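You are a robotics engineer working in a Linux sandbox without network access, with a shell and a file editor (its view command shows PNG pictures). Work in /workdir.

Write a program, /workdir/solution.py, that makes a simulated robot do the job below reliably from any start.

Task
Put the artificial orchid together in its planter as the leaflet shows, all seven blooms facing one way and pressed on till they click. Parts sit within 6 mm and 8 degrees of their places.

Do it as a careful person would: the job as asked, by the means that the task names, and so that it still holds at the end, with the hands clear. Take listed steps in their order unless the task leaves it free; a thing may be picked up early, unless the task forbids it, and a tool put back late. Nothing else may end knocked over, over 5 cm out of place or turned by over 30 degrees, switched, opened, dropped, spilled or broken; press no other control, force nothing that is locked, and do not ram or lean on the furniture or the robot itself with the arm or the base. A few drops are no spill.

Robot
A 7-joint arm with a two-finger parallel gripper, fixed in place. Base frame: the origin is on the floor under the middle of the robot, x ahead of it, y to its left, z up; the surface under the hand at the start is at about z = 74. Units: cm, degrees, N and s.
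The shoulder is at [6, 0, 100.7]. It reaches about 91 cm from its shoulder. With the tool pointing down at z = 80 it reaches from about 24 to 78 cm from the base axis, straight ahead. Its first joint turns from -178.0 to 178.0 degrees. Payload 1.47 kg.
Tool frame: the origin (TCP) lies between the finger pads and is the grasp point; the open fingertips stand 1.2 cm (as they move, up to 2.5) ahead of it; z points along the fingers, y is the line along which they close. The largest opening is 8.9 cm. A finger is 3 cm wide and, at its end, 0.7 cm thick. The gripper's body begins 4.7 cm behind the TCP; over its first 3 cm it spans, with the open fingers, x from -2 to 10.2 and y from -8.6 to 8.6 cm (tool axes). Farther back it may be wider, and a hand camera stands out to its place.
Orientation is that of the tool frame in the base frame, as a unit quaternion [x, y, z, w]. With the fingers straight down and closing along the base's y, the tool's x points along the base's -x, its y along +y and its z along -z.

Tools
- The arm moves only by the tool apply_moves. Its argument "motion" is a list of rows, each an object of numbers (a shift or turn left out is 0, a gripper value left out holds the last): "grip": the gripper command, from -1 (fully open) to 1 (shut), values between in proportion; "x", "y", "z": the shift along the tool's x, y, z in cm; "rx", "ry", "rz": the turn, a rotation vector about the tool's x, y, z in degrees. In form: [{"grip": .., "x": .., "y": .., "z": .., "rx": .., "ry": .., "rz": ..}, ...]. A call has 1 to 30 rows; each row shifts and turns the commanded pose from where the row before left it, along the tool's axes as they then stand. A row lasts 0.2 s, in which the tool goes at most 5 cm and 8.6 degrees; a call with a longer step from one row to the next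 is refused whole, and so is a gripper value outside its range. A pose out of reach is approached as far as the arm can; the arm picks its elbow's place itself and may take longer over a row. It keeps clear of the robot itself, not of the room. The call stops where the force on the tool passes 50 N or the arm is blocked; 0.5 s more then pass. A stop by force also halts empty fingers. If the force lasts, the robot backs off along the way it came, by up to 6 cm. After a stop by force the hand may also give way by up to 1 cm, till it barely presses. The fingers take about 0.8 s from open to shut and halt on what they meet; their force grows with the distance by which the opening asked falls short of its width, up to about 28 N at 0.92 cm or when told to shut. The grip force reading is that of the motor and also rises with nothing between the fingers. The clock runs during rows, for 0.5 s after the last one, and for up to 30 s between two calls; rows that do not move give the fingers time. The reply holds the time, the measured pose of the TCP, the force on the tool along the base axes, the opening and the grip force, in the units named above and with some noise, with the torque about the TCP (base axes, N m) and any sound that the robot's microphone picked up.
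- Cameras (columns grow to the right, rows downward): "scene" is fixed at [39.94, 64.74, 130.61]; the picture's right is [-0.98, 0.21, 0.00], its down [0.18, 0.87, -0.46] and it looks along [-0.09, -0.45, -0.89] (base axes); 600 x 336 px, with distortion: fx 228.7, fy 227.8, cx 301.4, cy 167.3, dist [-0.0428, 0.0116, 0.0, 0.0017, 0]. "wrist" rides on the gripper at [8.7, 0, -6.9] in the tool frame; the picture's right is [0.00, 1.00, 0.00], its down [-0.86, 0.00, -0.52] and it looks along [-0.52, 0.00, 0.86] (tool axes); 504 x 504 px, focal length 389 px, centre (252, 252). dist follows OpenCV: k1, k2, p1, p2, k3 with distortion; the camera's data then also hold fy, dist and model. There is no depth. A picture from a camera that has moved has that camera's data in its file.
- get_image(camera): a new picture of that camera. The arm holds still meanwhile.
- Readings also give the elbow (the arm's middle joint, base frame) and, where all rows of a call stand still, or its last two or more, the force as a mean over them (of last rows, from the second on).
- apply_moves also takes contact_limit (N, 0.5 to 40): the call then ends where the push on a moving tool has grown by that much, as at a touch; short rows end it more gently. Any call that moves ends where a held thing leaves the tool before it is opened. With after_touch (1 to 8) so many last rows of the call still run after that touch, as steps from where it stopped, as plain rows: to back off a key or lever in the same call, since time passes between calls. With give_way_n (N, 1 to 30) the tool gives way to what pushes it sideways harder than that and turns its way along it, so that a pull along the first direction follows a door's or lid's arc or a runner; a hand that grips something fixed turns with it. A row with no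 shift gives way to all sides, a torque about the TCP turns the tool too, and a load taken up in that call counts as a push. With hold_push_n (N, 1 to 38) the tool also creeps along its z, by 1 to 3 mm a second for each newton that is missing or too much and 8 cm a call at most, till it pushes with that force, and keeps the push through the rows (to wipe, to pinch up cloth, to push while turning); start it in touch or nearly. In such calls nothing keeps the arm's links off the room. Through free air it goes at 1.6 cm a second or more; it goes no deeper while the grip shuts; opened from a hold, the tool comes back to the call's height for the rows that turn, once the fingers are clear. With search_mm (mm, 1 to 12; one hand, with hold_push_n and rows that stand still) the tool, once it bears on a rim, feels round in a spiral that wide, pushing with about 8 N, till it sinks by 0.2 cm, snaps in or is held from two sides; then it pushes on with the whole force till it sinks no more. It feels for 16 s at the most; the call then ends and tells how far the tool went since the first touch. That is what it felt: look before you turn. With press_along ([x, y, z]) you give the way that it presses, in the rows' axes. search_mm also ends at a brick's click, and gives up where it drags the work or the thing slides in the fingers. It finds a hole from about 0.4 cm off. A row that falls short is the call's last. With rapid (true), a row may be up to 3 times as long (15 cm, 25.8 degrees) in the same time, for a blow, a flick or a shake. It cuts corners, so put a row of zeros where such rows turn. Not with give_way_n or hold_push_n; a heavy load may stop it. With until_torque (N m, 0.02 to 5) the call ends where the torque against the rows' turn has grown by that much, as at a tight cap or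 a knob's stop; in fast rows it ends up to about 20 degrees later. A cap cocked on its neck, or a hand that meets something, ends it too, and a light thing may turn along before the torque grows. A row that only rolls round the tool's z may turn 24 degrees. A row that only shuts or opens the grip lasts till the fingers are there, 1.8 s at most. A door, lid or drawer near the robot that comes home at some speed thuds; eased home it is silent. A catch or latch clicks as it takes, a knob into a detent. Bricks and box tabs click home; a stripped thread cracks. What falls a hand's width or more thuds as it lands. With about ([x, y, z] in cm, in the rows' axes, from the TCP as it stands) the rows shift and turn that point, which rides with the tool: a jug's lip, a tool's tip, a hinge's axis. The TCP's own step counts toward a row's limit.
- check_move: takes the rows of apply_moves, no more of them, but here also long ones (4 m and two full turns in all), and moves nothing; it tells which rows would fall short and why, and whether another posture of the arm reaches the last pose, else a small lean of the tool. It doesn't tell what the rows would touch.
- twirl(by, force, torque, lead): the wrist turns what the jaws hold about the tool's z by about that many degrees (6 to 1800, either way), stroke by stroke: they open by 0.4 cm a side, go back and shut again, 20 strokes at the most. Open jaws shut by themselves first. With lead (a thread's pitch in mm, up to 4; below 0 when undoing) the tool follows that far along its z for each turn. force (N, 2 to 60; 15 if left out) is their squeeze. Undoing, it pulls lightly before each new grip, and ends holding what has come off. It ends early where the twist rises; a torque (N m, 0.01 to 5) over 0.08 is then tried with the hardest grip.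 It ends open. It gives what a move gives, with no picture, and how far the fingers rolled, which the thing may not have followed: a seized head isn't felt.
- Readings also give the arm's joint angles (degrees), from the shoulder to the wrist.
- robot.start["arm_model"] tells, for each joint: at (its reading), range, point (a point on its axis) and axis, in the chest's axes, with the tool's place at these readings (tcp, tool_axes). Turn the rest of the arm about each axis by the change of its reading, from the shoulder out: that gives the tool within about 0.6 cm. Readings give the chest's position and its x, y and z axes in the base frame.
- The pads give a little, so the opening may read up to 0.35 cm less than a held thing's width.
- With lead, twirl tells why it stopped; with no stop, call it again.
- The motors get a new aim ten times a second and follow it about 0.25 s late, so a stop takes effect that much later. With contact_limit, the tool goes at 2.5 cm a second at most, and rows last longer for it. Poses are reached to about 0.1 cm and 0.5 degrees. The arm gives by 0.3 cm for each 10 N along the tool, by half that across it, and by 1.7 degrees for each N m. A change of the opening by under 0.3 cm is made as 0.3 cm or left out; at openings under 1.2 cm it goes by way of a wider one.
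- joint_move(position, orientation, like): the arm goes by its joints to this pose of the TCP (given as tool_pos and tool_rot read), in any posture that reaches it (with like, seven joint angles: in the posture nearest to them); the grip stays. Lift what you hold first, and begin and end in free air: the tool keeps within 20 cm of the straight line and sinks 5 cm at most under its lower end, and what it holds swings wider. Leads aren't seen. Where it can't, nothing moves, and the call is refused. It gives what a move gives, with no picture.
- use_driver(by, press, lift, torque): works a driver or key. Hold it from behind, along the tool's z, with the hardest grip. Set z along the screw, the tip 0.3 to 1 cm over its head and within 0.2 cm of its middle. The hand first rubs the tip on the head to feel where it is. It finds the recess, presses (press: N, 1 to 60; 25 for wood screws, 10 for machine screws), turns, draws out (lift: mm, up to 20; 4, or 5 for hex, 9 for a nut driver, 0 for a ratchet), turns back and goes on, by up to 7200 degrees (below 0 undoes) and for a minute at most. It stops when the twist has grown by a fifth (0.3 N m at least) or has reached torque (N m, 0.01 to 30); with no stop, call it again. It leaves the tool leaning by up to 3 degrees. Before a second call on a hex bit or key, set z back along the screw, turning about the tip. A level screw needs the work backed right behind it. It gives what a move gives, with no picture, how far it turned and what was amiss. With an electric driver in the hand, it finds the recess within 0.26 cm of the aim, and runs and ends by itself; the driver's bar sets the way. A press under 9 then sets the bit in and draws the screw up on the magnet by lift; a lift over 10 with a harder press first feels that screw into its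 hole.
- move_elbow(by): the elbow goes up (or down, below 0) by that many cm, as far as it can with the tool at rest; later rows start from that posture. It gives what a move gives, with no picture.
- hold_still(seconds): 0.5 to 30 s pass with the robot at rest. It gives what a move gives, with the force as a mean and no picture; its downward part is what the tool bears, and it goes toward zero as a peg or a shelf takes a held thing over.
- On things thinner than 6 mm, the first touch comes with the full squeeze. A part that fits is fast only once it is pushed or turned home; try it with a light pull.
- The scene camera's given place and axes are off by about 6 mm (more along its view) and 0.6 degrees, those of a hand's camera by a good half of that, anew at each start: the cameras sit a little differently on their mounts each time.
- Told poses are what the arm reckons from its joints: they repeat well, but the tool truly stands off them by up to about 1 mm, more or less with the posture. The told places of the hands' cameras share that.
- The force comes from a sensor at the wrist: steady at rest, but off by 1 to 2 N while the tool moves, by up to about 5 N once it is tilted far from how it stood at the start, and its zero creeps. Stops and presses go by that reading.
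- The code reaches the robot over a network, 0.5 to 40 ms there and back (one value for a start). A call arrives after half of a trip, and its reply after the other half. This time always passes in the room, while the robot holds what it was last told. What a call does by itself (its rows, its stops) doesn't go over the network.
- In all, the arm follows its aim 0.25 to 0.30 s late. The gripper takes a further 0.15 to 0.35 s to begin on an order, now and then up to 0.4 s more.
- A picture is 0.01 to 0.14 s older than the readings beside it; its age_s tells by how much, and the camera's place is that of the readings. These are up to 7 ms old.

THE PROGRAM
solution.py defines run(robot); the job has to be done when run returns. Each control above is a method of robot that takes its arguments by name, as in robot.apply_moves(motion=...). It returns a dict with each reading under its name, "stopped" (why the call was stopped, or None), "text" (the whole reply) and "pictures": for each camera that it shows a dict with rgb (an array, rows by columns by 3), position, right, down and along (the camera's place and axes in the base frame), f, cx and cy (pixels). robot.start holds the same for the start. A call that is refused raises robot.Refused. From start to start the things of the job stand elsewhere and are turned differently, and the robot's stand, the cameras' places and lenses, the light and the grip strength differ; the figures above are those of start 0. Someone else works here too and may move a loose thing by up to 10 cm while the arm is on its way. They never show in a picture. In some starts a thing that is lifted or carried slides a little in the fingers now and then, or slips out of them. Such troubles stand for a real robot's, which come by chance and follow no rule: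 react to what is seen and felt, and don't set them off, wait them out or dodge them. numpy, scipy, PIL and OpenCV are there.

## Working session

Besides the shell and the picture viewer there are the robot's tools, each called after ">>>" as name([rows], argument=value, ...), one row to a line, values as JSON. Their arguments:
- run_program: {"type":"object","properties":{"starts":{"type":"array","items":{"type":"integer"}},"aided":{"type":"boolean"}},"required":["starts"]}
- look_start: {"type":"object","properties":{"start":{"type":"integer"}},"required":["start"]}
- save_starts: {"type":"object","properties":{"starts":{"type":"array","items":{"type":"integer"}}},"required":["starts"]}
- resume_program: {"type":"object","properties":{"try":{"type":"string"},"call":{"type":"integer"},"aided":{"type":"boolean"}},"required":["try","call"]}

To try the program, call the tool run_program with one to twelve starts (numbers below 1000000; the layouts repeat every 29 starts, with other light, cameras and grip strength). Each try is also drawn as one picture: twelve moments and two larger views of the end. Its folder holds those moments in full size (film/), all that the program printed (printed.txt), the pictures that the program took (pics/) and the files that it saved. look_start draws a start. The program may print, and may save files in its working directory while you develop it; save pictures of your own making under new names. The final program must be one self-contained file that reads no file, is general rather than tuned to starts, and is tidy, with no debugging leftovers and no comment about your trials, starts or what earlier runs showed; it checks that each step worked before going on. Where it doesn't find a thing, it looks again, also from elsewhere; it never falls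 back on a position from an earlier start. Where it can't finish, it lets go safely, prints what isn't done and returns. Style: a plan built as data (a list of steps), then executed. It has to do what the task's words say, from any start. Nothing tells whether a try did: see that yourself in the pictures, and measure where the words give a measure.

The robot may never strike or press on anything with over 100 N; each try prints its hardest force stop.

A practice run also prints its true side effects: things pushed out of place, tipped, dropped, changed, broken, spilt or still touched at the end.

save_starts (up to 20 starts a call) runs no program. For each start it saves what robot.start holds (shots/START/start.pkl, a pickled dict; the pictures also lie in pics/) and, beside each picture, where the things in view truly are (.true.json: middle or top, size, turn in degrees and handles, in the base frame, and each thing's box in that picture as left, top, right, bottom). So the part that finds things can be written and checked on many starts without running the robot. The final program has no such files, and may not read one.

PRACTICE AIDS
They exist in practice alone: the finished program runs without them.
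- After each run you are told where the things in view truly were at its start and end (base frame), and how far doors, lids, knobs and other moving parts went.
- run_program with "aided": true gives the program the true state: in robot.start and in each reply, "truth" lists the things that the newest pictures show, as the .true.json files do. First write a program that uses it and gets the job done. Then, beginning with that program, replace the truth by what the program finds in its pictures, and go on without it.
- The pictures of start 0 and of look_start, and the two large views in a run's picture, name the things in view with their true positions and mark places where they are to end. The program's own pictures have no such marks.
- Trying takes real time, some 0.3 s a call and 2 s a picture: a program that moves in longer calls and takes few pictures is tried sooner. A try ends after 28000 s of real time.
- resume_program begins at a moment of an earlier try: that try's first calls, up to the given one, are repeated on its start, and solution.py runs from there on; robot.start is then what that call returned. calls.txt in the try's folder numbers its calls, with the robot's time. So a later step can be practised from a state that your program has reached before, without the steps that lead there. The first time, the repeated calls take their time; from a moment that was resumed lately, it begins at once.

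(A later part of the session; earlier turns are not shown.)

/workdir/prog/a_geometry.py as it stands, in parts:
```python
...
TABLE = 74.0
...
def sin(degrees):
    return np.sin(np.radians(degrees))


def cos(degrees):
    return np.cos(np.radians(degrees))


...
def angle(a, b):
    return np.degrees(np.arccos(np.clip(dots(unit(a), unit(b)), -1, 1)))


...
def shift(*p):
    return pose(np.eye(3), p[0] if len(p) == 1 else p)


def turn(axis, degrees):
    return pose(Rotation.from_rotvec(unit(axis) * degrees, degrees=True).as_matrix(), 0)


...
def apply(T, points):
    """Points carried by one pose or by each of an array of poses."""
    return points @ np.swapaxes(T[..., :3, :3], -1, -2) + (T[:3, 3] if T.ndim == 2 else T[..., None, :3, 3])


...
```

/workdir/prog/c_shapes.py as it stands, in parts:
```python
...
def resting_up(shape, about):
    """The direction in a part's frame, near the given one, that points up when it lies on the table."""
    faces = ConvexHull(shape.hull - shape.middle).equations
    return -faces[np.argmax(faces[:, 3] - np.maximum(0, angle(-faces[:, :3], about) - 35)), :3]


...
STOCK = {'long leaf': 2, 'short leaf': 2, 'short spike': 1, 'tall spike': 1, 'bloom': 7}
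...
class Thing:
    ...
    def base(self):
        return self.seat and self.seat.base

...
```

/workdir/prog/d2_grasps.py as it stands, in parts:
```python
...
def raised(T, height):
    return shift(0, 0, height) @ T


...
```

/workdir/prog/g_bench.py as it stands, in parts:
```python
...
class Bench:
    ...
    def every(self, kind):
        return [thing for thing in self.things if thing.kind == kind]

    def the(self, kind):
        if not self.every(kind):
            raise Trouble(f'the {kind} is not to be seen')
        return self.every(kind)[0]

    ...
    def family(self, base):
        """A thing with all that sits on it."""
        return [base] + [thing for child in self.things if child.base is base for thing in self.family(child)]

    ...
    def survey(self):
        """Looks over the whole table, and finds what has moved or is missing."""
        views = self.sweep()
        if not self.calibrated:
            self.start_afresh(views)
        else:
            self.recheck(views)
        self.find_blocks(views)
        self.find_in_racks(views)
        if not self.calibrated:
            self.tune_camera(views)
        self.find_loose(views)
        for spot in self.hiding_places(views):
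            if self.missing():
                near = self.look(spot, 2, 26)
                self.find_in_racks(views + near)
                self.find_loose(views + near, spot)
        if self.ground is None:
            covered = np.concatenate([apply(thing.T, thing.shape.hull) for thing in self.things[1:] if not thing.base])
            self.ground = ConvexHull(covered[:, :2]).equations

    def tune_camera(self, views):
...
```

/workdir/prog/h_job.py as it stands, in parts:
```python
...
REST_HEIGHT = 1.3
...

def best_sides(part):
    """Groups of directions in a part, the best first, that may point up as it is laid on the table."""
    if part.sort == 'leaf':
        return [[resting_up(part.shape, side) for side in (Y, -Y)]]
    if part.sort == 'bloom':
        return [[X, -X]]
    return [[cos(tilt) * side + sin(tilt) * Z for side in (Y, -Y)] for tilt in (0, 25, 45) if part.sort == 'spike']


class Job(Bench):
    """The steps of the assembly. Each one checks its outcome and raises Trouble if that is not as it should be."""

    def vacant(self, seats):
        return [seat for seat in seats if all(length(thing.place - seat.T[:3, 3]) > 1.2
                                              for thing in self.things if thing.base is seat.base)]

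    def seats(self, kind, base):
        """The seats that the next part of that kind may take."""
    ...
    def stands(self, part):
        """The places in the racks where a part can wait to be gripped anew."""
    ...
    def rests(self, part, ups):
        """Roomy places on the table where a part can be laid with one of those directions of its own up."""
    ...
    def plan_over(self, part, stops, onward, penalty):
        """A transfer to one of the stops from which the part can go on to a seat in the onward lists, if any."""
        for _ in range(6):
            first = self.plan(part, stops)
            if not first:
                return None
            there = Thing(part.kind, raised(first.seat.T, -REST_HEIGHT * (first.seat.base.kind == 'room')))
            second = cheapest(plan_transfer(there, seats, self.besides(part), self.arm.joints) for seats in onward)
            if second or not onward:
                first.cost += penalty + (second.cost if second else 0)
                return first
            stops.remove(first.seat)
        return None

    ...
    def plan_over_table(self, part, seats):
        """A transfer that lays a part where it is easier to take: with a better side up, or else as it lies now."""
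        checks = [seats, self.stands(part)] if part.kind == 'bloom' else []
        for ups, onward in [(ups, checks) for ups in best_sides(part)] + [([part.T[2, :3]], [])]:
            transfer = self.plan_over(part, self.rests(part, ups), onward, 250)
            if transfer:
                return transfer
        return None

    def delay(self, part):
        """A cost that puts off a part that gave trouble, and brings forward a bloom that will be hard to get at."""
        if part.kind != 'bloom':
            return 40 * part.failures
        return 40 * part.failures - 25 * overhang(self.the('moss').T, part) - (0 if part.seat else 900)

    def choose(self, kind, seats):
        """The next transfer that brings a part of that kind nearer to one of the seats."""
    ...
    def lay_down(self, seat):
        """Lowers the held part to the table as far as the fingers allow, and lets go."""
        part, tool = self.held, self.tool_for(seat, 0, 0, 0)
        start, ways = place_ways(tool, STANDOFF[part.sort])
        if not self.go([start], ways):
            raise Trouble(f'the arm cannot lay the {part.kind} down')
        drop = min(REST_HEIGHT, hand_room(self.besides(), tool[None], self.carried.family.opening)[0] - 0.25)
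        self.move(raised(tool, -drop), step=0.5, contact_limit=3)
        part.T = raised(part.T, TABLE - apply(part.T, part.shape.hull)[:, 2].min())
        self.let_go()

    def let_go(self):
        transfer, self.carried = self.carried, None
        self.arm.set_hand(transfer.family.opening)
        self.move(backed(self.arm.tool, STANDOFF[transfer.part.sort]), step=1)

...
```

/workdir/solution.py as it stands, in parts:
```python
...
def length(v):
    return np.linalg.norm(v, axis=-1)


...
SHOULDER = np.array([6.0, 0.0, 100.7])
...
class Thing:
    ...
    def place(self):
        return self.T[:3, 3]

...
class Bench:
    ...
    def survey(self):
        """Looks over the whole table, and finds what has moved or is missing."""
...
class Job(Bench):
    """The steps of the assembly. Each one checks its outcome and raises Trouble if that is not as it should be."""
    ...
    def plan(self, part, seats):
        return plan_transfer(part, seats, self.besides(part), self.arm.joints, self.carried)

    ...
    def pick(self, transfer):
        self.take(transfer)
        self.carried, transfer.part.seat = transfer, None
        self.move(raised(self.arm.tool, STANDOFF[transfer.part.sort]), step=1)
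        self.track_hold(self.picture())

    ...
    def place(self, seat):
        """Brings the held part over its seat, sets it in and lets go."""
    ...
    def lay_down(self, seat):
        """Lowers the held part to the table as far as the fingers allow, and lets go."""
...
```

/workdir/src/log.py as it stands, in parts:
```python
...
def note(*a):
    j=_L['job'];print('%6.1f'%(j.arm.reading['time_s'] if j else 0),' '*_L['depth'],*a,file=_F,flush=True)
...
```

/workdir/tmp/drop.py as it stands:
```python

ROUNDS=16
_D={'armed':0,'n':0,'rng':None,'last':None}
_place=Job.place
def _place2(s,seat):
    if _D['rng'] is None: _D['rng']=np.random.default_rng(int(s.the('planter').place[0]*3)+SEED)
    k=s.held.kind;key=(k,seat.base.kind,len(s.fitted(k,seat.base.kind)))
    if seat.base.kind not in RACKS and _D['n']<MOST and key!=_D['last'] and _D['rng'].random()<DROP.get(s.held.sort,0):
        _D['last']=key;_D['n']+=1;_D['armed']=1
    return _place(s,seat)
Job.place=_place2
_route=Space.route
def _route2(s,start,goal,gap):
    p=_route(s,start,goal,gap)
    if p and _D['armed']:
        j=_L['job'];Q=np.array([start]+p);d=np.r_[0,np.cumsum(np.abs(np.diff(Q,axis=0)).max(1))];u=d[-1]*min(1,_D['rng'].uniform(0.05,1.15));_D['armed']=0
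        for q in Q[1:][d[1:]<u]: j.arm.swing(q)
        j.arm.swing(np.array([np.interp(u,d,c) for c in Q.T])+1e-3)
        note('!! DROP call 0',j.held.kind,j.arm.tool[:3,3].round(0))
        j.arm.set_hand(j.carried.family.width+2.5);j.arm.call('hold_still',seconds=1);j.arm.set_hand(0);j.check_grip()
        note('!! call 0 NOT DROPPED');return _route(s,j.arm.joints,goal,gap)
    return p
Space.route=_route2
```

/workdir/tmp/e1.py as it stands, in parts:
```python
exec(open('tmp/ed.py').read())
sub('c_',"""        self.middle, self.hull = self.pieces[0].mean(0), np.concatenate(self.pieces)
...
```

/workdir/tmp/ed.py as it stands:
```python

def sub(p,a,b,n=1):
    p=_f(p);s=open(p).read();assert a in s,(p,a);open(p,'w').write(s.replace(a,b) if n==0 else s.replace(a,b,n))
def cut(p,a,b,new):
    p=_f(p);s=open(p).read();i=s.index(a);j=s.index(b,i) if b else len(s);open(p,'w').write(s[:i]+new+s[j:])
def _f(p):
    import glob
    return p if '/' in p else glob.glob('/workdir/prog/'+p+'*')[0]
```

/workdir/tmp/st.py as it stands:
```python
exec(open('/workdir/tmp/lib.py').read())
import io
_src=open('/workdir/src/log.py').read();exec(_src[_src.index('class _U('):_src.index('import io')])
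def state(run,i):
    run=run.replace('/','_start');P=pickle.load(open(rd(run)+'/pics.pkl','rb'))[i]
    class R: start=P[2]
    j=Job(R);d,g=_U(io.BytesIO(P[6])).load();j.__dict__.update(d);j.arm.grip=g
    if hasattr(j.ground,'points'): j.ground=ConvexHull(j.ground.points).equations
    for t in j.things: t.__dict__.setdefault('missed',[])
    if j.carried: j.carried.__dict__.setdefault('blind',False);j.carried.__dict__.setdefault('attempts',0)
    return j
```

View /workdir/tmp/a.png

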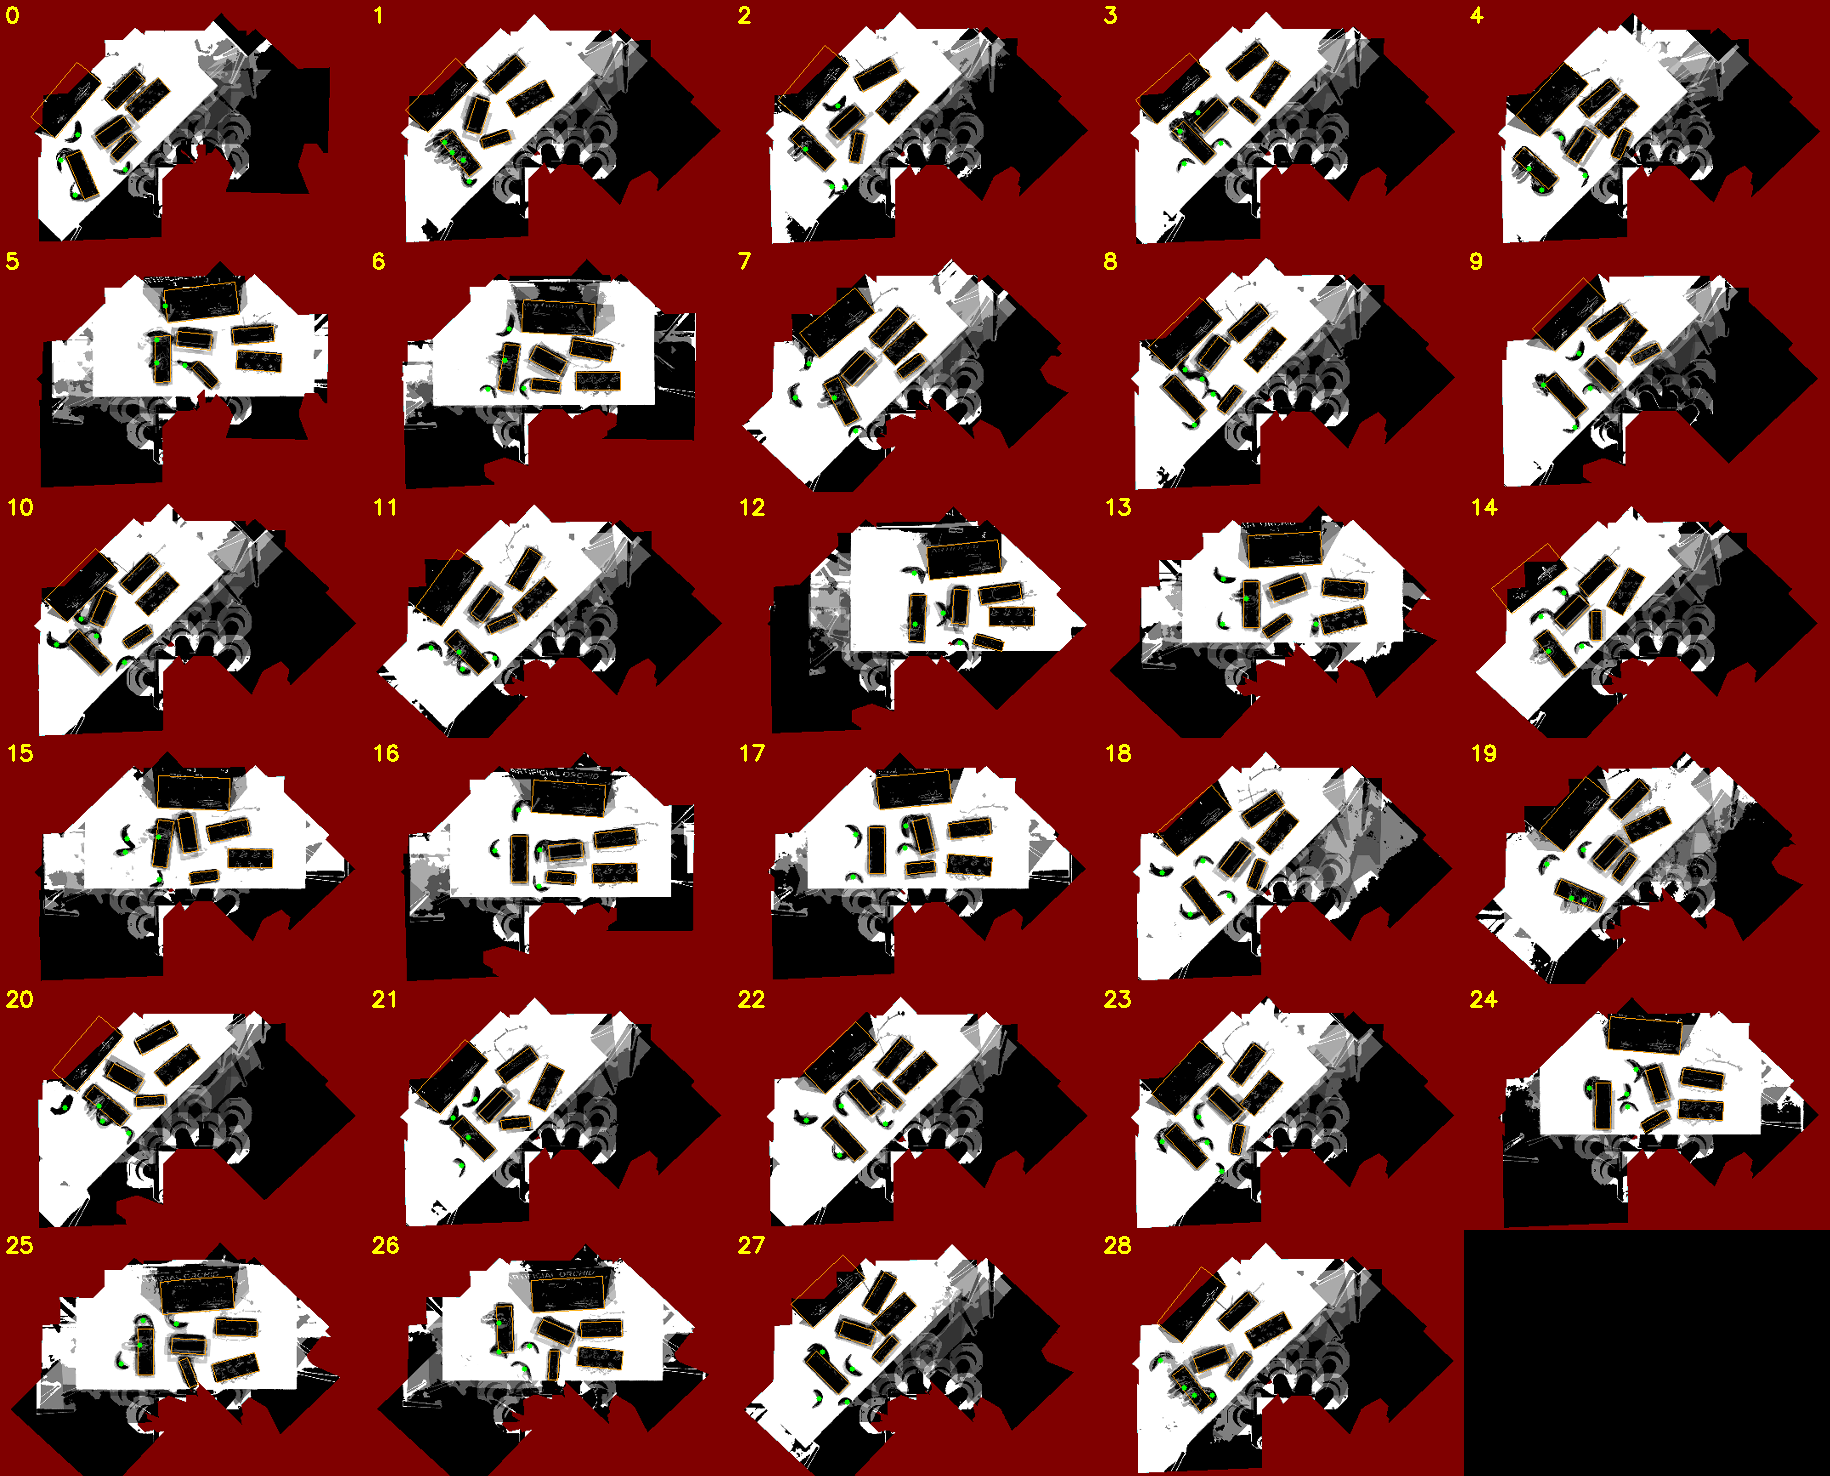

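```bash
cd /workdir && cat > tmp/e2.py <<'E'
exec(open('tmp/ed.py').read())
sub('g_',"""            covered = np.concatenate([apply(thing.T, thing.shape.hull) for thing in self.things[1:] if not thing.base])
            self.ground = ConvexHull(covered[:, :2]).equations
""","""            covered = [thing.middle[None] if thing.kind in STOCK else apply(thing.T, thing.shape.hull)
                       for thing in self.things[1:] if not thing.base]
            self.ground = ConvexHull(np.concatenate(covered)[:, :2]).equations
""")
cut('h_',"def best_sides(part):","class Job",'''def best_sides(part):
    """Groups of directions in a part, the best first, that may point up as it is laid on the table."""
    if part.sort == 'leaf':
        return [[resting_up(part.shape, side) for side in (Y, -Y)]]
    if part.sort == 'bloom':
        return [[sin(tilt) * side - cos(tilt) * X for side in (Y, -Y)] for tilt in (0, 30, 50)]
    return [[cos(tilt) * side + sin(tilt) * Z for side in (Y, -Y)] for tilt in (0, 25, 45) if part.sort == 'spike']


def settled(shape, T):
    """The pose that a part takes on the table when it is let go at pose T."""
    up, middle = T[:3, :3] @ resting_up(shape, resting_up(shape, T[2, :3])), apply(T, shape.middle)
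    T = shift(middle) @ turn(np.cross(up, Z), angle(up, Z)) @ shift(-middle) @ T
    return raised(T, TABLE - apply(T, shape.hull)[:, 2].min())


''')
sub('h_',"""            there = Thing(part.kind, raised(first.seat.T, -REST_HEIGHT * (first.seat.base.kind == 'room')))
""","""            T = first.seat.T
            there = Thing(part.kind, settled(part.shape, T) if first.seat.base.kind == 'room' else T)
""")
sub('h_',"            stops.remove(first.seat)\n","            stops = [stop for stop in stops if stop is not first.seat]\n")
cut('h_',"        checks = [seats, self.stands(part)]","    def delay",'''        better, same = [self.rests(part, ups) for ups in best_sides(part)], self.rests(part, [part.T[2, :3]])
        checks = [seats, self.stands(part)] if part.kind == 'bloom' else []
        for stops, onward in [(stops, checks) for stops in better] + [(same, better[-1:]), (same, [])]:
            transfer = self.plan_over(part, stops, onward, 250)
            if transfer:
                return transfer
        return None

''')
sub('h_',"        part.T = raised(part.T, TABLE - apply(part.T, part.shape.hull)[:, 2].min())\n        self.let_go()","        part.T = settled(part.shape, part.T)\n        self.let_go()")
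E
python tmp/e2.py; cat > tmp/q7.py <<'E'
exec(open('/workdir/tmp/st.py').read())
def d(t): return t and '%s lean %.0f/%.0f -> %s %s up %s cost %.0f'%(t.family.name,angle((t.part.T@t.grasp)[:3,2],-Z),angle((t.seat.T@t.grasp)[:3,2],-Z),t.seat.base.kind,t.seat.T[:3,3].round(),t.seat.T[2,:3].round(2),t.cost)
j=state('048/114',15)
j.ground=None
j0=state('048/114',13)
cov=[t.middle[None] if t.kind in STOCK else apply(t.T,t.shape.hull) for t in j0.things[1:] if not t.base]
G=ConvexHull(np.concatenate(cov)[:,:2]).equations
for i in (152,157):
    j=state('048/114',i);j.ground=G
    b=[t for t in j.every('bloom') if not t.seat][0];b.examined=True;b.failures=0;b.missed=[]
    for k in range(4):
        t0=time.time()
        t=j.choose('bloom',j.seats('bloom',j.the('tall spike')));print(i,d(t),'%.0fs'%(time.time()-t0),flush=True)
        if t.seat.base.kind!='room' or t.part is not b: break
        b.T=settled(b.shape,t.seat.T)
E
python tmp/q7.py; cat src/log.py | head -120; cat mkd.sh
```

```text
152 petals lean 4/4 -> room [35. 49. 76.] up [ 0.83  0.55 -0.04] cost 622 18s
152 petals lean 50/40 -> room [35. 47. 78.] up [-0.64  0.77  0.  ] cost 715 12s
152 cap lean 23/75 -> bloom rack [68. 12. 77.] up [0. 0. 1.] cost 305 3s
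157 cap lean 3/1 -> tall spike [ 43.  27. 104.] up [ 0.   -0.02  1.  ] cost 1012 8s


import pickle, time, traceback, sys
_L={'pics':[],'depth':0,'job':None,'on':0};_F=open('log.txt','w')
def note(*a):
    j=_L['job'];print('%6.1f'%(j.arm.reading['time_s'] if j else 0),' '*_L['depth'],*a,file=_F,flush=True)
def _d(x):
    if isinstance(x,Thing): return x.kind+str(x.place.round(1).tolist()).replace(' ','')
    if isinstance(x,Seat): return 'seat:'+x.base.kind+str(x.local[:3,3].round(1).tolist()).replace(' ','')+'%.0f'%yaw_of(x.local)
    if isinstance(x,Transfer): return f"<{_d(x.part)} {x.family.name}{offset(np.eye(4),x.family.skew)[3]:.0f} lean {angle((x.part.T@x.grasp)[:3,2],-Z):.0f}/{angle((x.seat.T@x.grasp)[:3,2],-Z):.0f} {_d(x.seat)} cost {x.cost:.0f}>"
    if isinstance(x,(list,tuple)): return '[%d]'%len(x)
    if isinstance(x,np.ndarray): return str(x[:3,3].round(1)) if x.shape==(4,4) else ''
    if isinstance(x,View): return ''
    return str(x)
def _state():
    j=_L['job'];return (j.camera.mount,j.camera.gain,[(t.kind,t.T.copy()) for t in j.things])
def _wrap(cls,name,quiet=False):
    f=getattr(cls,name,None)
    if f is None: return
    def g(s,*a,**k):
        _L['job']=s;t0=time.process_time()
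        if not quiet: note(name,*map(_d,a))
        _L['depth']+=1
        try: r=f(s,*a,**k)
        except Trouble as e:
            if not getattr(e,'told',0): note('TROUBLE',e);e.told=1
            raise
        finally: _L['depth']-=1
        dt=time.process_time()-t0
        if quiet==1 or (quiet==2 and not r): note(name,*map(_d,a),'->',_d(r),'(%.0fs)'%dt if dt>2 else '')
        return r
    setattr(cls,name,g)
_fit=fit
def fit(thing,views,others,*a,**k):
    r=_fit(thing,views,others,*a,**k)
    if _L['on']: _L['fits'].append((round(float(r[1]),2),int(r[2])))
    return r
def _wrapfit(name):
    f=getattr(Bench,name)
    def g(s,*a,**k):
        t=s.held if name=='track_hold' else a[0];T=t.T.copy();_L['on']=1;_L['fits']=[]
        try: r=f(s,*a,**k)
        finally: _L['on']=0
        F=_L['fits'];note(' #%d'%(len(_L['pics'])-1),name,t.kind,r,F[0] if len(F)==1 else (F[0],max(F[1:]),len(F)),(t.place-T[:3,3]).round(2),offset(T,t.T)[3:].round(1),_err(t))
        if _L['pics']: _L['pics'][-1][3]=_state();_L['pics'][-1][6]=_dump(s)
        return r
    setattr(Bench,name,g)
_NAME={'stone planter':'planter','moss block':'moss','leaf block':'leaf rack','spike block':'spike rack','bloom peg block':'bloom rack','short flower spike':'short spike','tall flower spike':'tall spike','orchid bloom':'bloom'}
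def _err(t):
    c=apply(t.T,(t.shape.hull.min(0)+t.shape.hull.max(0))/2)
    D=[c-x['centre'] for x in _L.get('truth') or () if isinstance(x,dict) and _NAME.get(x['name'],x['name'])==t.kind]
    return 'err '+str(min(D,key=length).round(1)) if D else ''
_feel=Job.feel_for_hole
def _feel2(s,*a):
    t=s.arm.reading['time_s'];_feel(s,*a);note('  feel %.0fs'%(s.arm.reading['time_s']-t),[l.split(': ',1)[1][:40] for l in s.arm.reading['text'].split('\n') if l.startswith(('the tool went','stopped'))])
Job.feel_for_hole=_feel2
_rel=Job.release
def _rel2(s,seat): note('  SEATED',s.held.kind,s.carried.family.name,seat.base.kind,offset(seat.T,s.held.T).round(2));return _rel(s,seat)
Job.release=_rel2
_wrapfit('track');_wrapfit('track_hold')
for n in ('survey','examine','pick','place','release','make_room','click_on','press_cap','gauge','fit_parts','inspect','lay_down','give_up'): _wrap(Job,n)
for n in ('plan','plan_over_rack','plan_over_table','choose','push_home','better_place'): _wrap(Job,n,1)
for n in ('go',): _wrap(Job,n,2)
_pic=Bench.picture
def _picture(s):
    _L['job']=s;v=_pic(s);p=_L['last']
    _L['pics'].append([sys._getframe(1).f_code.co_name,{k:x for k,x in p.items() if k!='rgb'},{k:x for k,x in s.arm.reading.items() if k not in ('pictures','truth')},_state(),_L.get('truth'),_L['calls'],_dump(s)])
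    return v
Bench.picture=_picture
_move=Bench.move
def _mv(s,*T,**k):
    r=_move(s,*T,**k)
    if k.get('contact_limit') and (k['contact_limit']!=5 or r) or k.get('rest')==2:
        note('  move',k.get('contact_limit',''),'left',(T[-1][:3,3]-s.arm.tool[:3,3]).round(2),'F',s.arm.force,'w',s.arm.width,'STOP' if r else '')
    return r
Bench.move=_mv
class _Robot:
    def __init__(s,r): s.r=r;s.start=r.start;s.Refused=r.Refused;_L['calls']=0
    def __getattr__(s,n):
        def g(**k):
            try: r=getattr(s.r,n)(**k)
            except s.r.Refused as e: note('REFUSED',n,str(e)[:30],np.round(k.get('like',0)));raise
            _L['calls']+=1
            if n=='get_image': _L['last']=r['pictures'][k['camera']];_L['truth']=r.get('truth')
            else:
                x=[l[:160] for l in r['text'].split('\n') if l.startswith('heard')]
                if x or (r['stopped'] and not k.get('contact_limit')): note('  !!',n,'call',_L['calls'],r['stopped'],x,'F',r['force'],'w',r['gripper_width'])
                if n=='apply_moves' and len(k['motion'])==1 and k['motion'][0]=={'grip':1.0}: note('  shut w',r['gripper_width'],'F',r['force'])
            return r
        return g
_run=run
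PLAN=[(getattr(Job,f.__name__),*a) for f,*a in PLAN]
def run(robot):
    try: _run(_Robot(robot))
    except Exception: note(traceback.format_exc());print(traceback.format_exc()[-400:])
    finally:
        note('END cpu %.0f'%time.process_time(),[(t.kind,t.base.kind) for t in _L['job'].things if t.base and t.base.kind not in RACKS].__len__())
        pickle.dump(_L['pics'],open('pics.pkl','wb'))
def _mkthing(kind): return Thing(kind,None)
def _mkfam(kind,i): return grasps_of(kind)[i]
class _P(pickle.Pickler):
    def persistent_id(s,o):
        if isinstance(o,(Block,Part)): return ('s',[k for k,v in SHAPES.items() if v is o][0])
        if isinstance(o,Grasps): return ('g',)+[(k,i) for k in list(STOCK)+['moss'] if k==_L['job'].carried.part.kind for i,f in enumerate(grasps_of(k)) if f is o][0]
        if isinstance(o,type) and o in (Thing,Seat,Transfer,Camera): return ('c',o.__name__)
    def reducer_override(s,o):
        if isinstance(o,(Thing,Seat,Transfer,Camera)): return (object.__new__,(type(o),),dict(o.__dict__))
        return NotImplemented
class _U(pickle.Unpickler):
    def persistent_load(s,p): return SHAPES[p[1]] if p[0]=='s' else globals()[p[1]] if p[0]=='c' else grasps_of(p[1])[p[2]]
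import io
def _dump(j):
    b=io.BytesIO();_P(b).dump(({k:v for k,v in j.__dict__.items() if k!='arm'},j.arm.grip));return b.getvalue()
def restore(j,run,i):
    import glob
    d,g=_U(io.BytesIO(pickle.load(open(sorted(glob.glob('/workdir/runs/%s*'%run))[-1]+'/pics.pkl','rb'))[i][6])).load()
    j.__dict__.update(d);j.arm.grip=g;_L['job']=j;return j
def restore_old(j,run,i,fam):
    import glob
    n,p,r,(m,g,th),tr,call=pickle.load(open(sorted(glob.glob('/workdir/runs/%s*'%run))[-1]+'/pics.pkl','rb'))[i][:6]
(cat prog/*.py src/log.py; echo "$1"; cat tmp/drop.py) > solution.py
```

```bash
cd /workdir && cat > tmp/flip.py <<'E'

def _lay_up(j):
    for part in sorted([b for b in j.every('bloom') if b.seat], key=lambda b: length(b.place - SHOULDER)):
        t = j.plan(part, j.rests(part, [X]))
        if t:
            j.pick(t)
            t = j.plan(part, j.rests(part, [X]))
            j.lay_down(t.seat)
            return
def _back(j):
    for _ in range(5):
        loose = [b for b in j.every('bloom') if not b.seat]
        if not loose: return
        seats = j.stands(loose[0])
        if not j.held:
            t = j.choose('bloom', seats)
            note('UP', t.part.T[2, :3].round(2))
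            j.pick(t)
        seat = j.choose('bloom', seats).seat
        if seat.base.kind == 'room': j.lay_down(seat)
        else: j.place(seat)
def _run(robot):
    j = Job(robot); j.survey()
    for k in range(2):
        try:
            _lay_up(j); _back(j)
        except Trouble as e:
            print('trouble', e); j.survey(); _back(j)
    print('loose', [b.place.round() for b in j.every('bloom') if not b.seat], len(j.every('bloom')))
E
cat prog/*.py src/log.py tmp/flip.py > solution.py
```

```text
(no output)
```

>>> run_program(starts=[46,53,85], aided=true)

```text
start 46: the program ran to its end; ended at 968 s after 490 calls; force stops 0; side effects: none; picture: runs/049_start46/film.png
truly, at the start (base frame, cm): stone planter middle [57.2, 2.1, 77.5], turned 14.0 degrees; moss block middle [38.5, 3.8, 76.0], turned 96.0 degrees; long leaf middle [62.4, 10.2, 75.3], turned -176.0 degrees; long leaf middle [57.0, 44.2, 75.3], turned 49.0 degrees; short leaf middle [30.9, 43.3, 75.2], turned 123.0 degrees; short leaf middle [48.2, 12.5, 75.2], turned 137.0 degrees; short flower spike middle [58.6, -27.1, 82.7], turned -83.0 degrees; tall flower spike middle [64.1, -26.2, 86.7], turned -83.0 degrees; orchid bloom middle [44.4, -14.8, 78.5], turned -94.0 degrees; orchid bloom middle [43.9, -21.6, 78.5], turned -94.0 degrees; orchid bloom middle [43.5, -28.4, 78.5], turned -94.0 degrees; orchid bloom middle [43.0, -35.2, 78.5], turned -94.0 degrees; orchid bloom middle [37.4, -17.7, 78.5], turned -94.0 degrees; orchid bloom middle [36.9, -24.5, 78.5], turned -94.0 degrees; orchid bloom middle [36.5, -31.3, 78.5], turned -94.0 degrees; leaf block middle [48.5, 29.5, 75.5], turned -90.0 degrees
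truly, at the end (base frame, cm): stone planter middle [57.2, 2.1, 77.5], turned 14.0 degrees; moss block middle [38.5, 3.8, 76.0], turned 96.0 degrees; long leaf middle [62.4, 10.2, 75.3], turned -176.0 degrees; long leaf middle [57.0, 44.2, 75.3], turned 49.0 degrees; short leaf middle [30.9, 43.3, 75.2], turned 123.0 degrees; short leaf middle [48.2, 12.5, 75.2], turned 137.0 degrees; short flower spike middle [58.6, -27.1, 82.7], turned -83.0 degrees; tall flower spike middle [64.1, -26.2, 86.7], turned -83.0 degrees; orchid bloom middle [44.4, -14.8, 78.5], turned -94.0 degrees; orchid bloom middle [44.0, -21.6, 78.5], turned -94.0 degrees; orchid bloom middle [43.5, -28.4, 78.5], turned -94.0 degrees; orchid bloom middle [43.0, -35.1, 78.5], turned -94.0 degrees; orchid bloom middle [64.3, 20.8, 74.9], turned 141.0 degrees; orchid bloom middle [36.5, -31.3, 78.5], turned -94.0 degrees; leaf block middle [48.5, 29.5, 75.5], turned -90.0 degrees; leaflet middle [84.4, 7.9, 87.3], turned -84.0 degrees
trouble the bloom slipped out of the hand
loose [array([65., 22., 75.])] 6

start 53: the program ran to its end; ended at 560 s after 367 calls; force stops 0; side effects: none; picture: runs/049_start53/film.png
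truly, at the start (base frame, cm): stone planter middle [55.5, 1.1, 77.5], turned 18.0 degrees; moss block middle [34.3, 2.3, 76.0], turned -60.0 degrees; long leaf middle [63.8, 16.2, 75.3], turned 48.0 degrees; long leaf middle [53.2, 38.8, 75.3], turned -176.0 degrees; short leaf middle [51.1, 21.4, 75.2], turned 9.0 degrees; short leaf middle [40.7, 18.2, 75.2], turned 130.0 degrees; short flower spike middle [55.7, -26.7, 82.7], turned -99.0 degrees; tall flower spike middle [61.2, -27.3, 86.7], turned -99.0 degrees; orchid bloom middle [44.9, -14.4, 78.5], turned -93.0 degrees; orchid bloom middle [44.5, -21.2, 78.5], turned -93.0 degrees; orchid bloom middle [44.1, -28.0, 78.5], turned -93.0 degrees; orchid bloom middle [43.8, -34.7, 78.5], turned -93.0 degrees; orchid bloom middle [37.9, -17.4, 78.5], turned -93.0 degrees; orchid bloom middle [37.5, -24.2, 78.5], turned -93.0 degrees; orchid bloom middle [37.2, -31.0, 78.5], turned -93.0 degrees; leaf block middle [43.3, 33.1, 75.5], turned -91.0 degrees
truly, at the end (base frame, cm): stone planter middle [55.5, 1.1, 77.5], turned 18.0 degrees; long leaf middle [63.8, 16.2, 75.3], turned 48.0 degrees; long leaf middle [53.2, 38.8, 75.3], turned -176.0 degrees; short leaf middle [51.1, 21.4, 75.2], turned 9.0 degrees; short leaf middle [40.7, 18.2, 75.2], turned 130.0 degrees; short flower spike middle [55.7, -26.7, 82.7], turned -99.0 degrees; tall flower spike middle [61.2, -27.3, 86.7], turned -99.0 degrees; orchid bloom middle [38.2, -17.6, 78.5], turned -94.0 degrees; orchid bloom middle [44.7, -21.3, 78.5], turned -92.0 degrees; orchid bloom middle [44.4, -28.1, 78.5], turned -94.0 degrees; orchid bloom middle [44.0, -34.9, 78.5], turned -94.0 degrees; orchid bloom middle [63.1, 23.7, 74.9], turned 85.0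 degrees; orchid bloom middle [37.8, -24.4, 78.5], turned -91.0 degrees; orchid bloom middle [37.4, -31.2, 78.5], turned -92.0 degrees; bloom peg block middle [41.1, -24.5, 75.9], turned -93.0 degrees; spike block middle [58.7, -25.3, 75.5], turned -99.0 degrees
trouble the arm cannot get to the bloom
loose [array([65., 24., 75.])] 7

start 85: the program ran to its end; ended at 387 s after 242 calls; force stops 0; side effects: none; picture: runs/049_start85/film.png
truly, at the start (base frame, cm): stone planter middle [54.0, 41.3, 77.5], turned 72.0 degrees; moss block middle [44.5, 24.4, 76.0], turned 138.0 degrees; long leaf middle [41.4, 63.0, 75.3], turned -145.0 degrees; long leaf middle [34.7, 42.1, 75.3], turned -126.0 degrees; short leaf middle [11.6, 47.4, 73.9], turned 107.0 degrees; short leaf middle [15.8, 65.8, 75.2], turned 29.0 degrees; short flower spike middle [77.8, 24.2, 82.7], turned -30.0 degrees; tall flower spike middle [80.3, 29.2, 86.7], turned -30.0 degrees; orchid bloom middle [60.6, 29.2, 78.5], turned -46.0 degrees; orchid bloom middle [65.3, 24.3, 78.5], turned -46.0 degrees; orchid bloom middle [70.0, 19.4, 78.5], turned -46.0 degrees; orchid bloom middle [74.8, 14.5, 78.5], turned -46.0 degrees; orchid bloom middle [58.1, 22.0, 78.5], turned -46.0 degrees; orchid bloom middle [62.8, 17.1, 78.5], turned -46.0 degrees; orchid bloom middle [67.5, 12.2, 78.5], turned -46.0 degrees
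truly, at the end (base frame, cm): stone planter middle [54.0, 41.3, 77.5], turned 72.0 degrees; moss block middle [44.5, 24.4, 76.0], turned 138.0 degrees; long leaf middle [41.4, 63.0, 75.3], turned -145.0 degrees; long leaf middle [34.7, 42.1, 75.3], turned -126.0 degrees; short leaf middle [11.6, 47.4, 73.9], turned 107.0 degrees; short leaf middle [15.8, 65.8, 75.2], turned 29.0 degrees; short flower spike middle [77.8, 24.2, 82.7], turned -30.0 degrees; tall flower spike middle [80.3, 29.2, 86.7], turned -30.0 degrees; orchid bloom middle [60.6, 29.1, 78.5], turned -46.0 degrees; orchid bloom middle [65.3, 24.3, 78.5], turned -46.0 degrees; orchid bloom middle [58.5, 22.4, 78.5], turned 134.0 degrees; orchid bloom middle [62.8, 17.1, 78.5], turned -46.0 degrees; bloom peg block middle [65.1, 19.4, 75.9], turned -46.0 degrees; spike block middle [77.6, 27.5, 75.5], turned -30.0 degrees; leaflet middle [78.8, 58.3, 87.3], turned -47.0 degrees
loose [] 7
```

```bash
cd /workdir && for s in 46 53 85; do echo == $s; grep -E "pick <|UP|TROUBLE|lay_down|!!|shut|examine|SEATED|move 3|feel" runs/049_start$s/log.txt | cut -c1-160; done
```

```text
== 46
  61.5  pick <bloom[37.7,-17.7,77.1] petals0 lean 62/30 seat:room[65.8,20.9,76.0]90 cost 273>
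 111.5     shut w 4.8 F [-0.6, -0.4, 0.6]
 115.9  lay_down seat:room[65.8,20.9,76.0]90
 132.3     move 3 left [-0.02  0.01 -0.04] F [0.1 0.2 1.2] w 4.8 
 135.0   examine bloom[65.8,20.5,74.7]
 154.1  UP [ 0.83  0.55 -0.04]
 154.1  pick <bloom[65.7,20.3,74.7] petals0 lean 4/4 seat:room[65.2,22.1,76.1]-46 cost 681>
 191.8     shut w 4.4 F [-0.1, 0.1, 0.4]
 196.4  lay_down seat:room[65.8,21.4,76.1]-93
 204.8     move 3 left [ 0.04 -0.03 -0.08] F [0.2 0.  0.2] w 4.4 
 207.6   examine bloom[65.7,21.5,74.7]
 224.6  UP [ 0.83  0.55 -0.04]
 224.6  pick <bloom[65.7,21.5,74.8] petals0 lean 4/4 seat:room[65.2,22.1,76.1]-46 cost 691>
 262.5     shut w 4.4 F [-0.2, -0.3, 0.0]
 266.9  lay_down seat:room[65.2,22.1,76.1]-50
 280.4     move 3 left [ 0.04 -0.01 -0.04] F [0.3 0.  0. ] w 4.4 
 282.9   examine bloom[65.1,22.1,74.7]
 296.3  UP [ 0.83  0.55 -0.04]
 296.3  pick <bloom[65.2,22.2,74.7] petals0 lean 12/12 seat:room[65.2,22.1,76.1]-45 cost 686>
 336.1     shut w 4.35 F [0.4, -0.2, 0.3]
 340.4  lay_down seat:room[65.2,22.1,76.1]-49
 348.5     move 3 left [-0.09  0.12  0.01] F [ 0.5 -0.1  0.5] w 4.35 
 351.1   examine bloom[65.2,22.0,74.7]
 368.7  UP [ 0.83  0.56 -0.04]
 368.7  pick <bloom[65.2,22.1,74.7] petals0 lean 11/11 seat:room[65.2,22.1,76.1]-46 cost 675>
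 407.1     shut w 4.35 F [0.7, -0.1, 0.4]
 411.4  lay_down seat:room[65.2,22.1,76.1]-50
 420.4     move 3 left [ 0.06  0.05 -0.02] F [0.8 0.2 0.2] w 4.35 STOP
 422.9   examine bloom[65.1,22.0,74.7]
 440.6  UP [ 0.83  0.56 -0.04]
 440.6  pick <bloom[65.1,22.1,74.7] petals0 lean 11/11 seat:room[65.2,22.1,76.1]-46 cost 689>
 481.6     shut w 4.35 F [0.5, 0.4, -0.1]
 485.9  lay_down seat:room[65.2,22.1,76.0]-45
 493.1     move 3 left [ 0.02  0.04 -0.03] F [0.5 0.2 0.1] w 4.35 
 496.0  pick <bloom[37.2,-24.5,77.1] petals0 lean 62/30 seat:room[68.7,-7.2,76.0]90 cost 222>
 520.5     shut w 4.8 F [-0.1, 0.4, 0.3]
 524.9  lay_down seat:room[68.7,-7.2,76.0]90
 535.5      !! joint_move call 239 the held thing left the tool; the commanded pose is now the measured one ['heard: thud, thud'] F [1.1, -1.9, -4.6] w 2.65
 549.0    TROUBLE the bloom slipped out of the hand
 604.4   examine bloom[65.1,22.0,74.8]
 619.7  UP [ 0.83  0.56 -0.04]
 619.7  pick <bloom[65.1,22.0,74.8] petals0 lean 11/11 seat:room[65.2,22.1,76.1]-46 cost 673>
 658.2     shut w 4.4 F [0.6, 0.2, 0.1]
 662.5  lay_down seat:room[65.2,22.1,76.2]-50
 670.1     move 3 left [ 0.02 -0.06 -0.01] F [1.  0.7 0.8] w 4.4 STOP
 672.7   examine bloom[65.1,22.2,74.7]
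 689.9  UP [ 0.83  0.55 -0.04]
 689.9  pick <bloom[65.1,22.2,74.8] petals0 lean 11/11 seat:room[65.2,22.1,76.1]-46 cost 689>
 729.0     shut w 4.4 F [0.6, 0.2, 0.3]
 733.5  lay_down seat:room[65.2,22.1,76.1]-50
 740.4     move 3 left [ 0.02 -0.05 -0.03] F [0.7 0.1 0.1] w 4.4 
 743.1   examine bloom[65.1,22.1,74.7]
 767.2  UP [ 0.83  0.55 -0.04]
 767.2  pick <bloom[65.2,22.2,74.8] petals0 lean 12/12 seat:room[65.2,22.1,76.1]-46 cost 675>
 807.9     shut w 4.35 F [0.1, 0.2, 0.5]
 812.5  lay_down seat:room[65.2,22.1,76.1]-49
 818.2     move 3 left [ 0.05 -0.   -0.01] F [0.5 0.1 0.3] w 4.35 STOP
 821.0   examine bloom[65.1,22.1,74.7]
 838.4  UP [ 0.83  0.55 -0.04]
 838.4  pick <bloom[65.1,22.1,74.7] petals0 lean 4/4 seat:room[65.2,22.1,76.1]-46 cost 698>
 876.5     shut w 4.4 F [0.3, 0.2, 0.1]
 880.8  lay_down seat:room[65.2,22.1,76.1]-47
 888.8     move 3 left [0.   0.05 0.01] F [0.5 0.  0.3] w 4.4 STOP
 891.4   examine bloom[65.1,22.1,74.7]
 914.0  UP [ 0.83  0.55 -0.04]
 914.0  pick <bloom[65.2,22.1,74.8] petals0 lean 12/12 seat:room[65.2,22.1,76.1]-46 cost 675>
 953.3     shut w 4.35 F [0.6, 0.3, 0.0]
 957.9  lay_down seat:room[65.2,22.1,76.1]-49
 964.9     move 3 left [ 0.01  0.06 -0.04] F [ 0.7 -0.1  0.7] w 4.35 STOP
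== 53
  57.0  pick <bloom[38.2,-17.4,77.1] petals0 lean 62/30 seat:room[64.6,24.3,76.0]90 cost 269>
  92.4   TROUBLE the arm cannot get to the bloom
 136.2  pick <bloom[38.1,-17.4,77.1] petals0 lean 61/30 seat:room[64.3,25.1,76.0]135 cost 262>
 161.2     shut w 4.8 F [-0.1, -0.1, 0.1]
 165.6  lay_down seat:room[64.6,24.3,76.0]90
 180.6     move 3 left [ 0.   -0.03 -0.06] F [ 0.2 -0.1  0.9] w 4.8 
 183.9   examine bloom[64.5,23.9,74.7]
 214.0  UP [-0.04  0.    1.  ]
 214.0  pick <bloom[45.1,-14.4,77.1] cap0 lean 2/0 seat:bloom rack[-6.8,-3.0,1.9]180 cost 745>
 261.9     shut w 1.44 F [-0.2, 0.0, 0.4]
 282.9      SEATED bloom cap bloom rack [-0.   -0.    0.    0.11  0.56 -0.3 ]
 286.8  UP [-0.04 -0.    1.  ]
 286.8  pick <bloom[38.3,-17.4,77.0] cap0 lean 2/0 seat:bloom rack[-10.2,3.8,1.9]90 cost 813>
 322.5     shut w 1.44 F [0.0, 0.0, 0.2]
 348.5      SEATED bloom cap bloom rack [ 0.02  0.03  0.02 -0.34 -0.24 -0.5 ]
 352.2  UP [-0.06  0.    1.  ]
 352.2  pick <bloom[45.2,-14.3,77.1] cap0 lean 3/0 seat:bloom rack[-6.8,-3.0,1.9]-0 cost 717>
 387.9     shut w 1.44 F [-0.2, -0.2, 0.0]
 410.8      SEATED bloom cap bloom rack [ 0.01 -0.04  0.05  0.04  0.06 -0.37]
 414.5  UP [-0.06 -0.    1.  ]
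 414.5  pick <bloom[38.2,-17.4,77.0] cap0 lean 3/0 seat:bloom rack[-10.2,3.8,1.9]90 cost 810>
 450.0     shut w 1.44 F [-0.2, -0.3, 0.4]
 473.2      SEATED bloom cap bloom rack [ 0.02 -0.01 -0.   -0.16  0.18 -0.27]
 476.9  UP [-0.06  0.    1.  ]
 476.9  pick <bloom[45.2,-14.3,77.0] cap0 lean 3/0 seat:bloom rack[-6.8,-3.0,1.9]-0 cost 718>
 512.4     shut w 1.44 F [-0.8, 0.0, 0.1]
 555.3     feel 19s ['[0.19, -0.25, 0.0]']
 556.4      SEATED bloom cap bloom rack [-0.2   0.23 -0.02 -0.15  0.14 -0.81]
== 85
  66.3  pick <bloom[58.3,22.2,77.1] petals0 lean 47/45 seat:room[40.4,40.3,76.0]135 cost 193>
  88.8     shut w 4.8 F [0.5, 0.0, 0.8]
  93.3  lay_down seat:room[40.4,40.3,76.0]135
 104.5     move 3 left [-0.04  0.05 -0.11] F [0.2 0.4 0.9] w 4.8 
 107.0   examine bloom[40.8,39.9,74.7]
 125.1  UP [ 0.84 -0.55 -0.04]
 125.1  pick <bloom[40.0,40.8,74.8] petals0 lean 42/55 seat:room[38.5,38.1,77.9]147 cost 610>
 166.6     shut w 4.4 F [0.1, 0.2, 1.0]
 170.9  lay_down seat:room[38.5,38.1,77.9]147
 183.6     move 3 left [-0.04 -0.02  0.01] F [ 0.2 -0.1  0. ] w 4.35 
 186.3   examine bloom[38.0,38.4,75.5]
 209.1  UP [-1.  0.  0.]
 209.1  pick <bloom[36.9,39.4,75.2] cap0 lean 45/45 seat:bloom rack[-6.8,-3.0,1.9]90 cost 123>
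 231.3     shut w 1.44 F [0.1, 0.4, 1.7]
 259.6      SEATED bloom cap bloom rack [ 0.01  0.    0.01  0.34 -0.24 -0.24]
 263.2  pick <bloom[58.3,22.2,77.1] petals0 lean 17/75 seat:room[40.4,40.3,76.0]135 cost 412>
 276.7     shut w 4.8 F [-0.2, -0.2, 0.1]
 280.9  lay_down seat:room[40.4,40.3,76.0]135
 295.2     move 3 left [-0.03 -0.04  0.07] F [0.3 0.  1.3] w 4.77 
 297.8   examine bloom[40.7,40.0,74.7]
 336.5  UP [ 0.45 -0.    0.89]
 336.5  pick <bloom[41.6,41.1,74.3] petals0 lean 27/0 seat:bloom rack[-6.8,-3.0,1.9]180 cost 155>
 360.2     shut w 4.8 F [-0.1, -0.2, 0.3]
 383.6      SEATED bloom petals bloom rack [-0.04 -0.    0.03 -0.2   0.6  -0.1 ]
```

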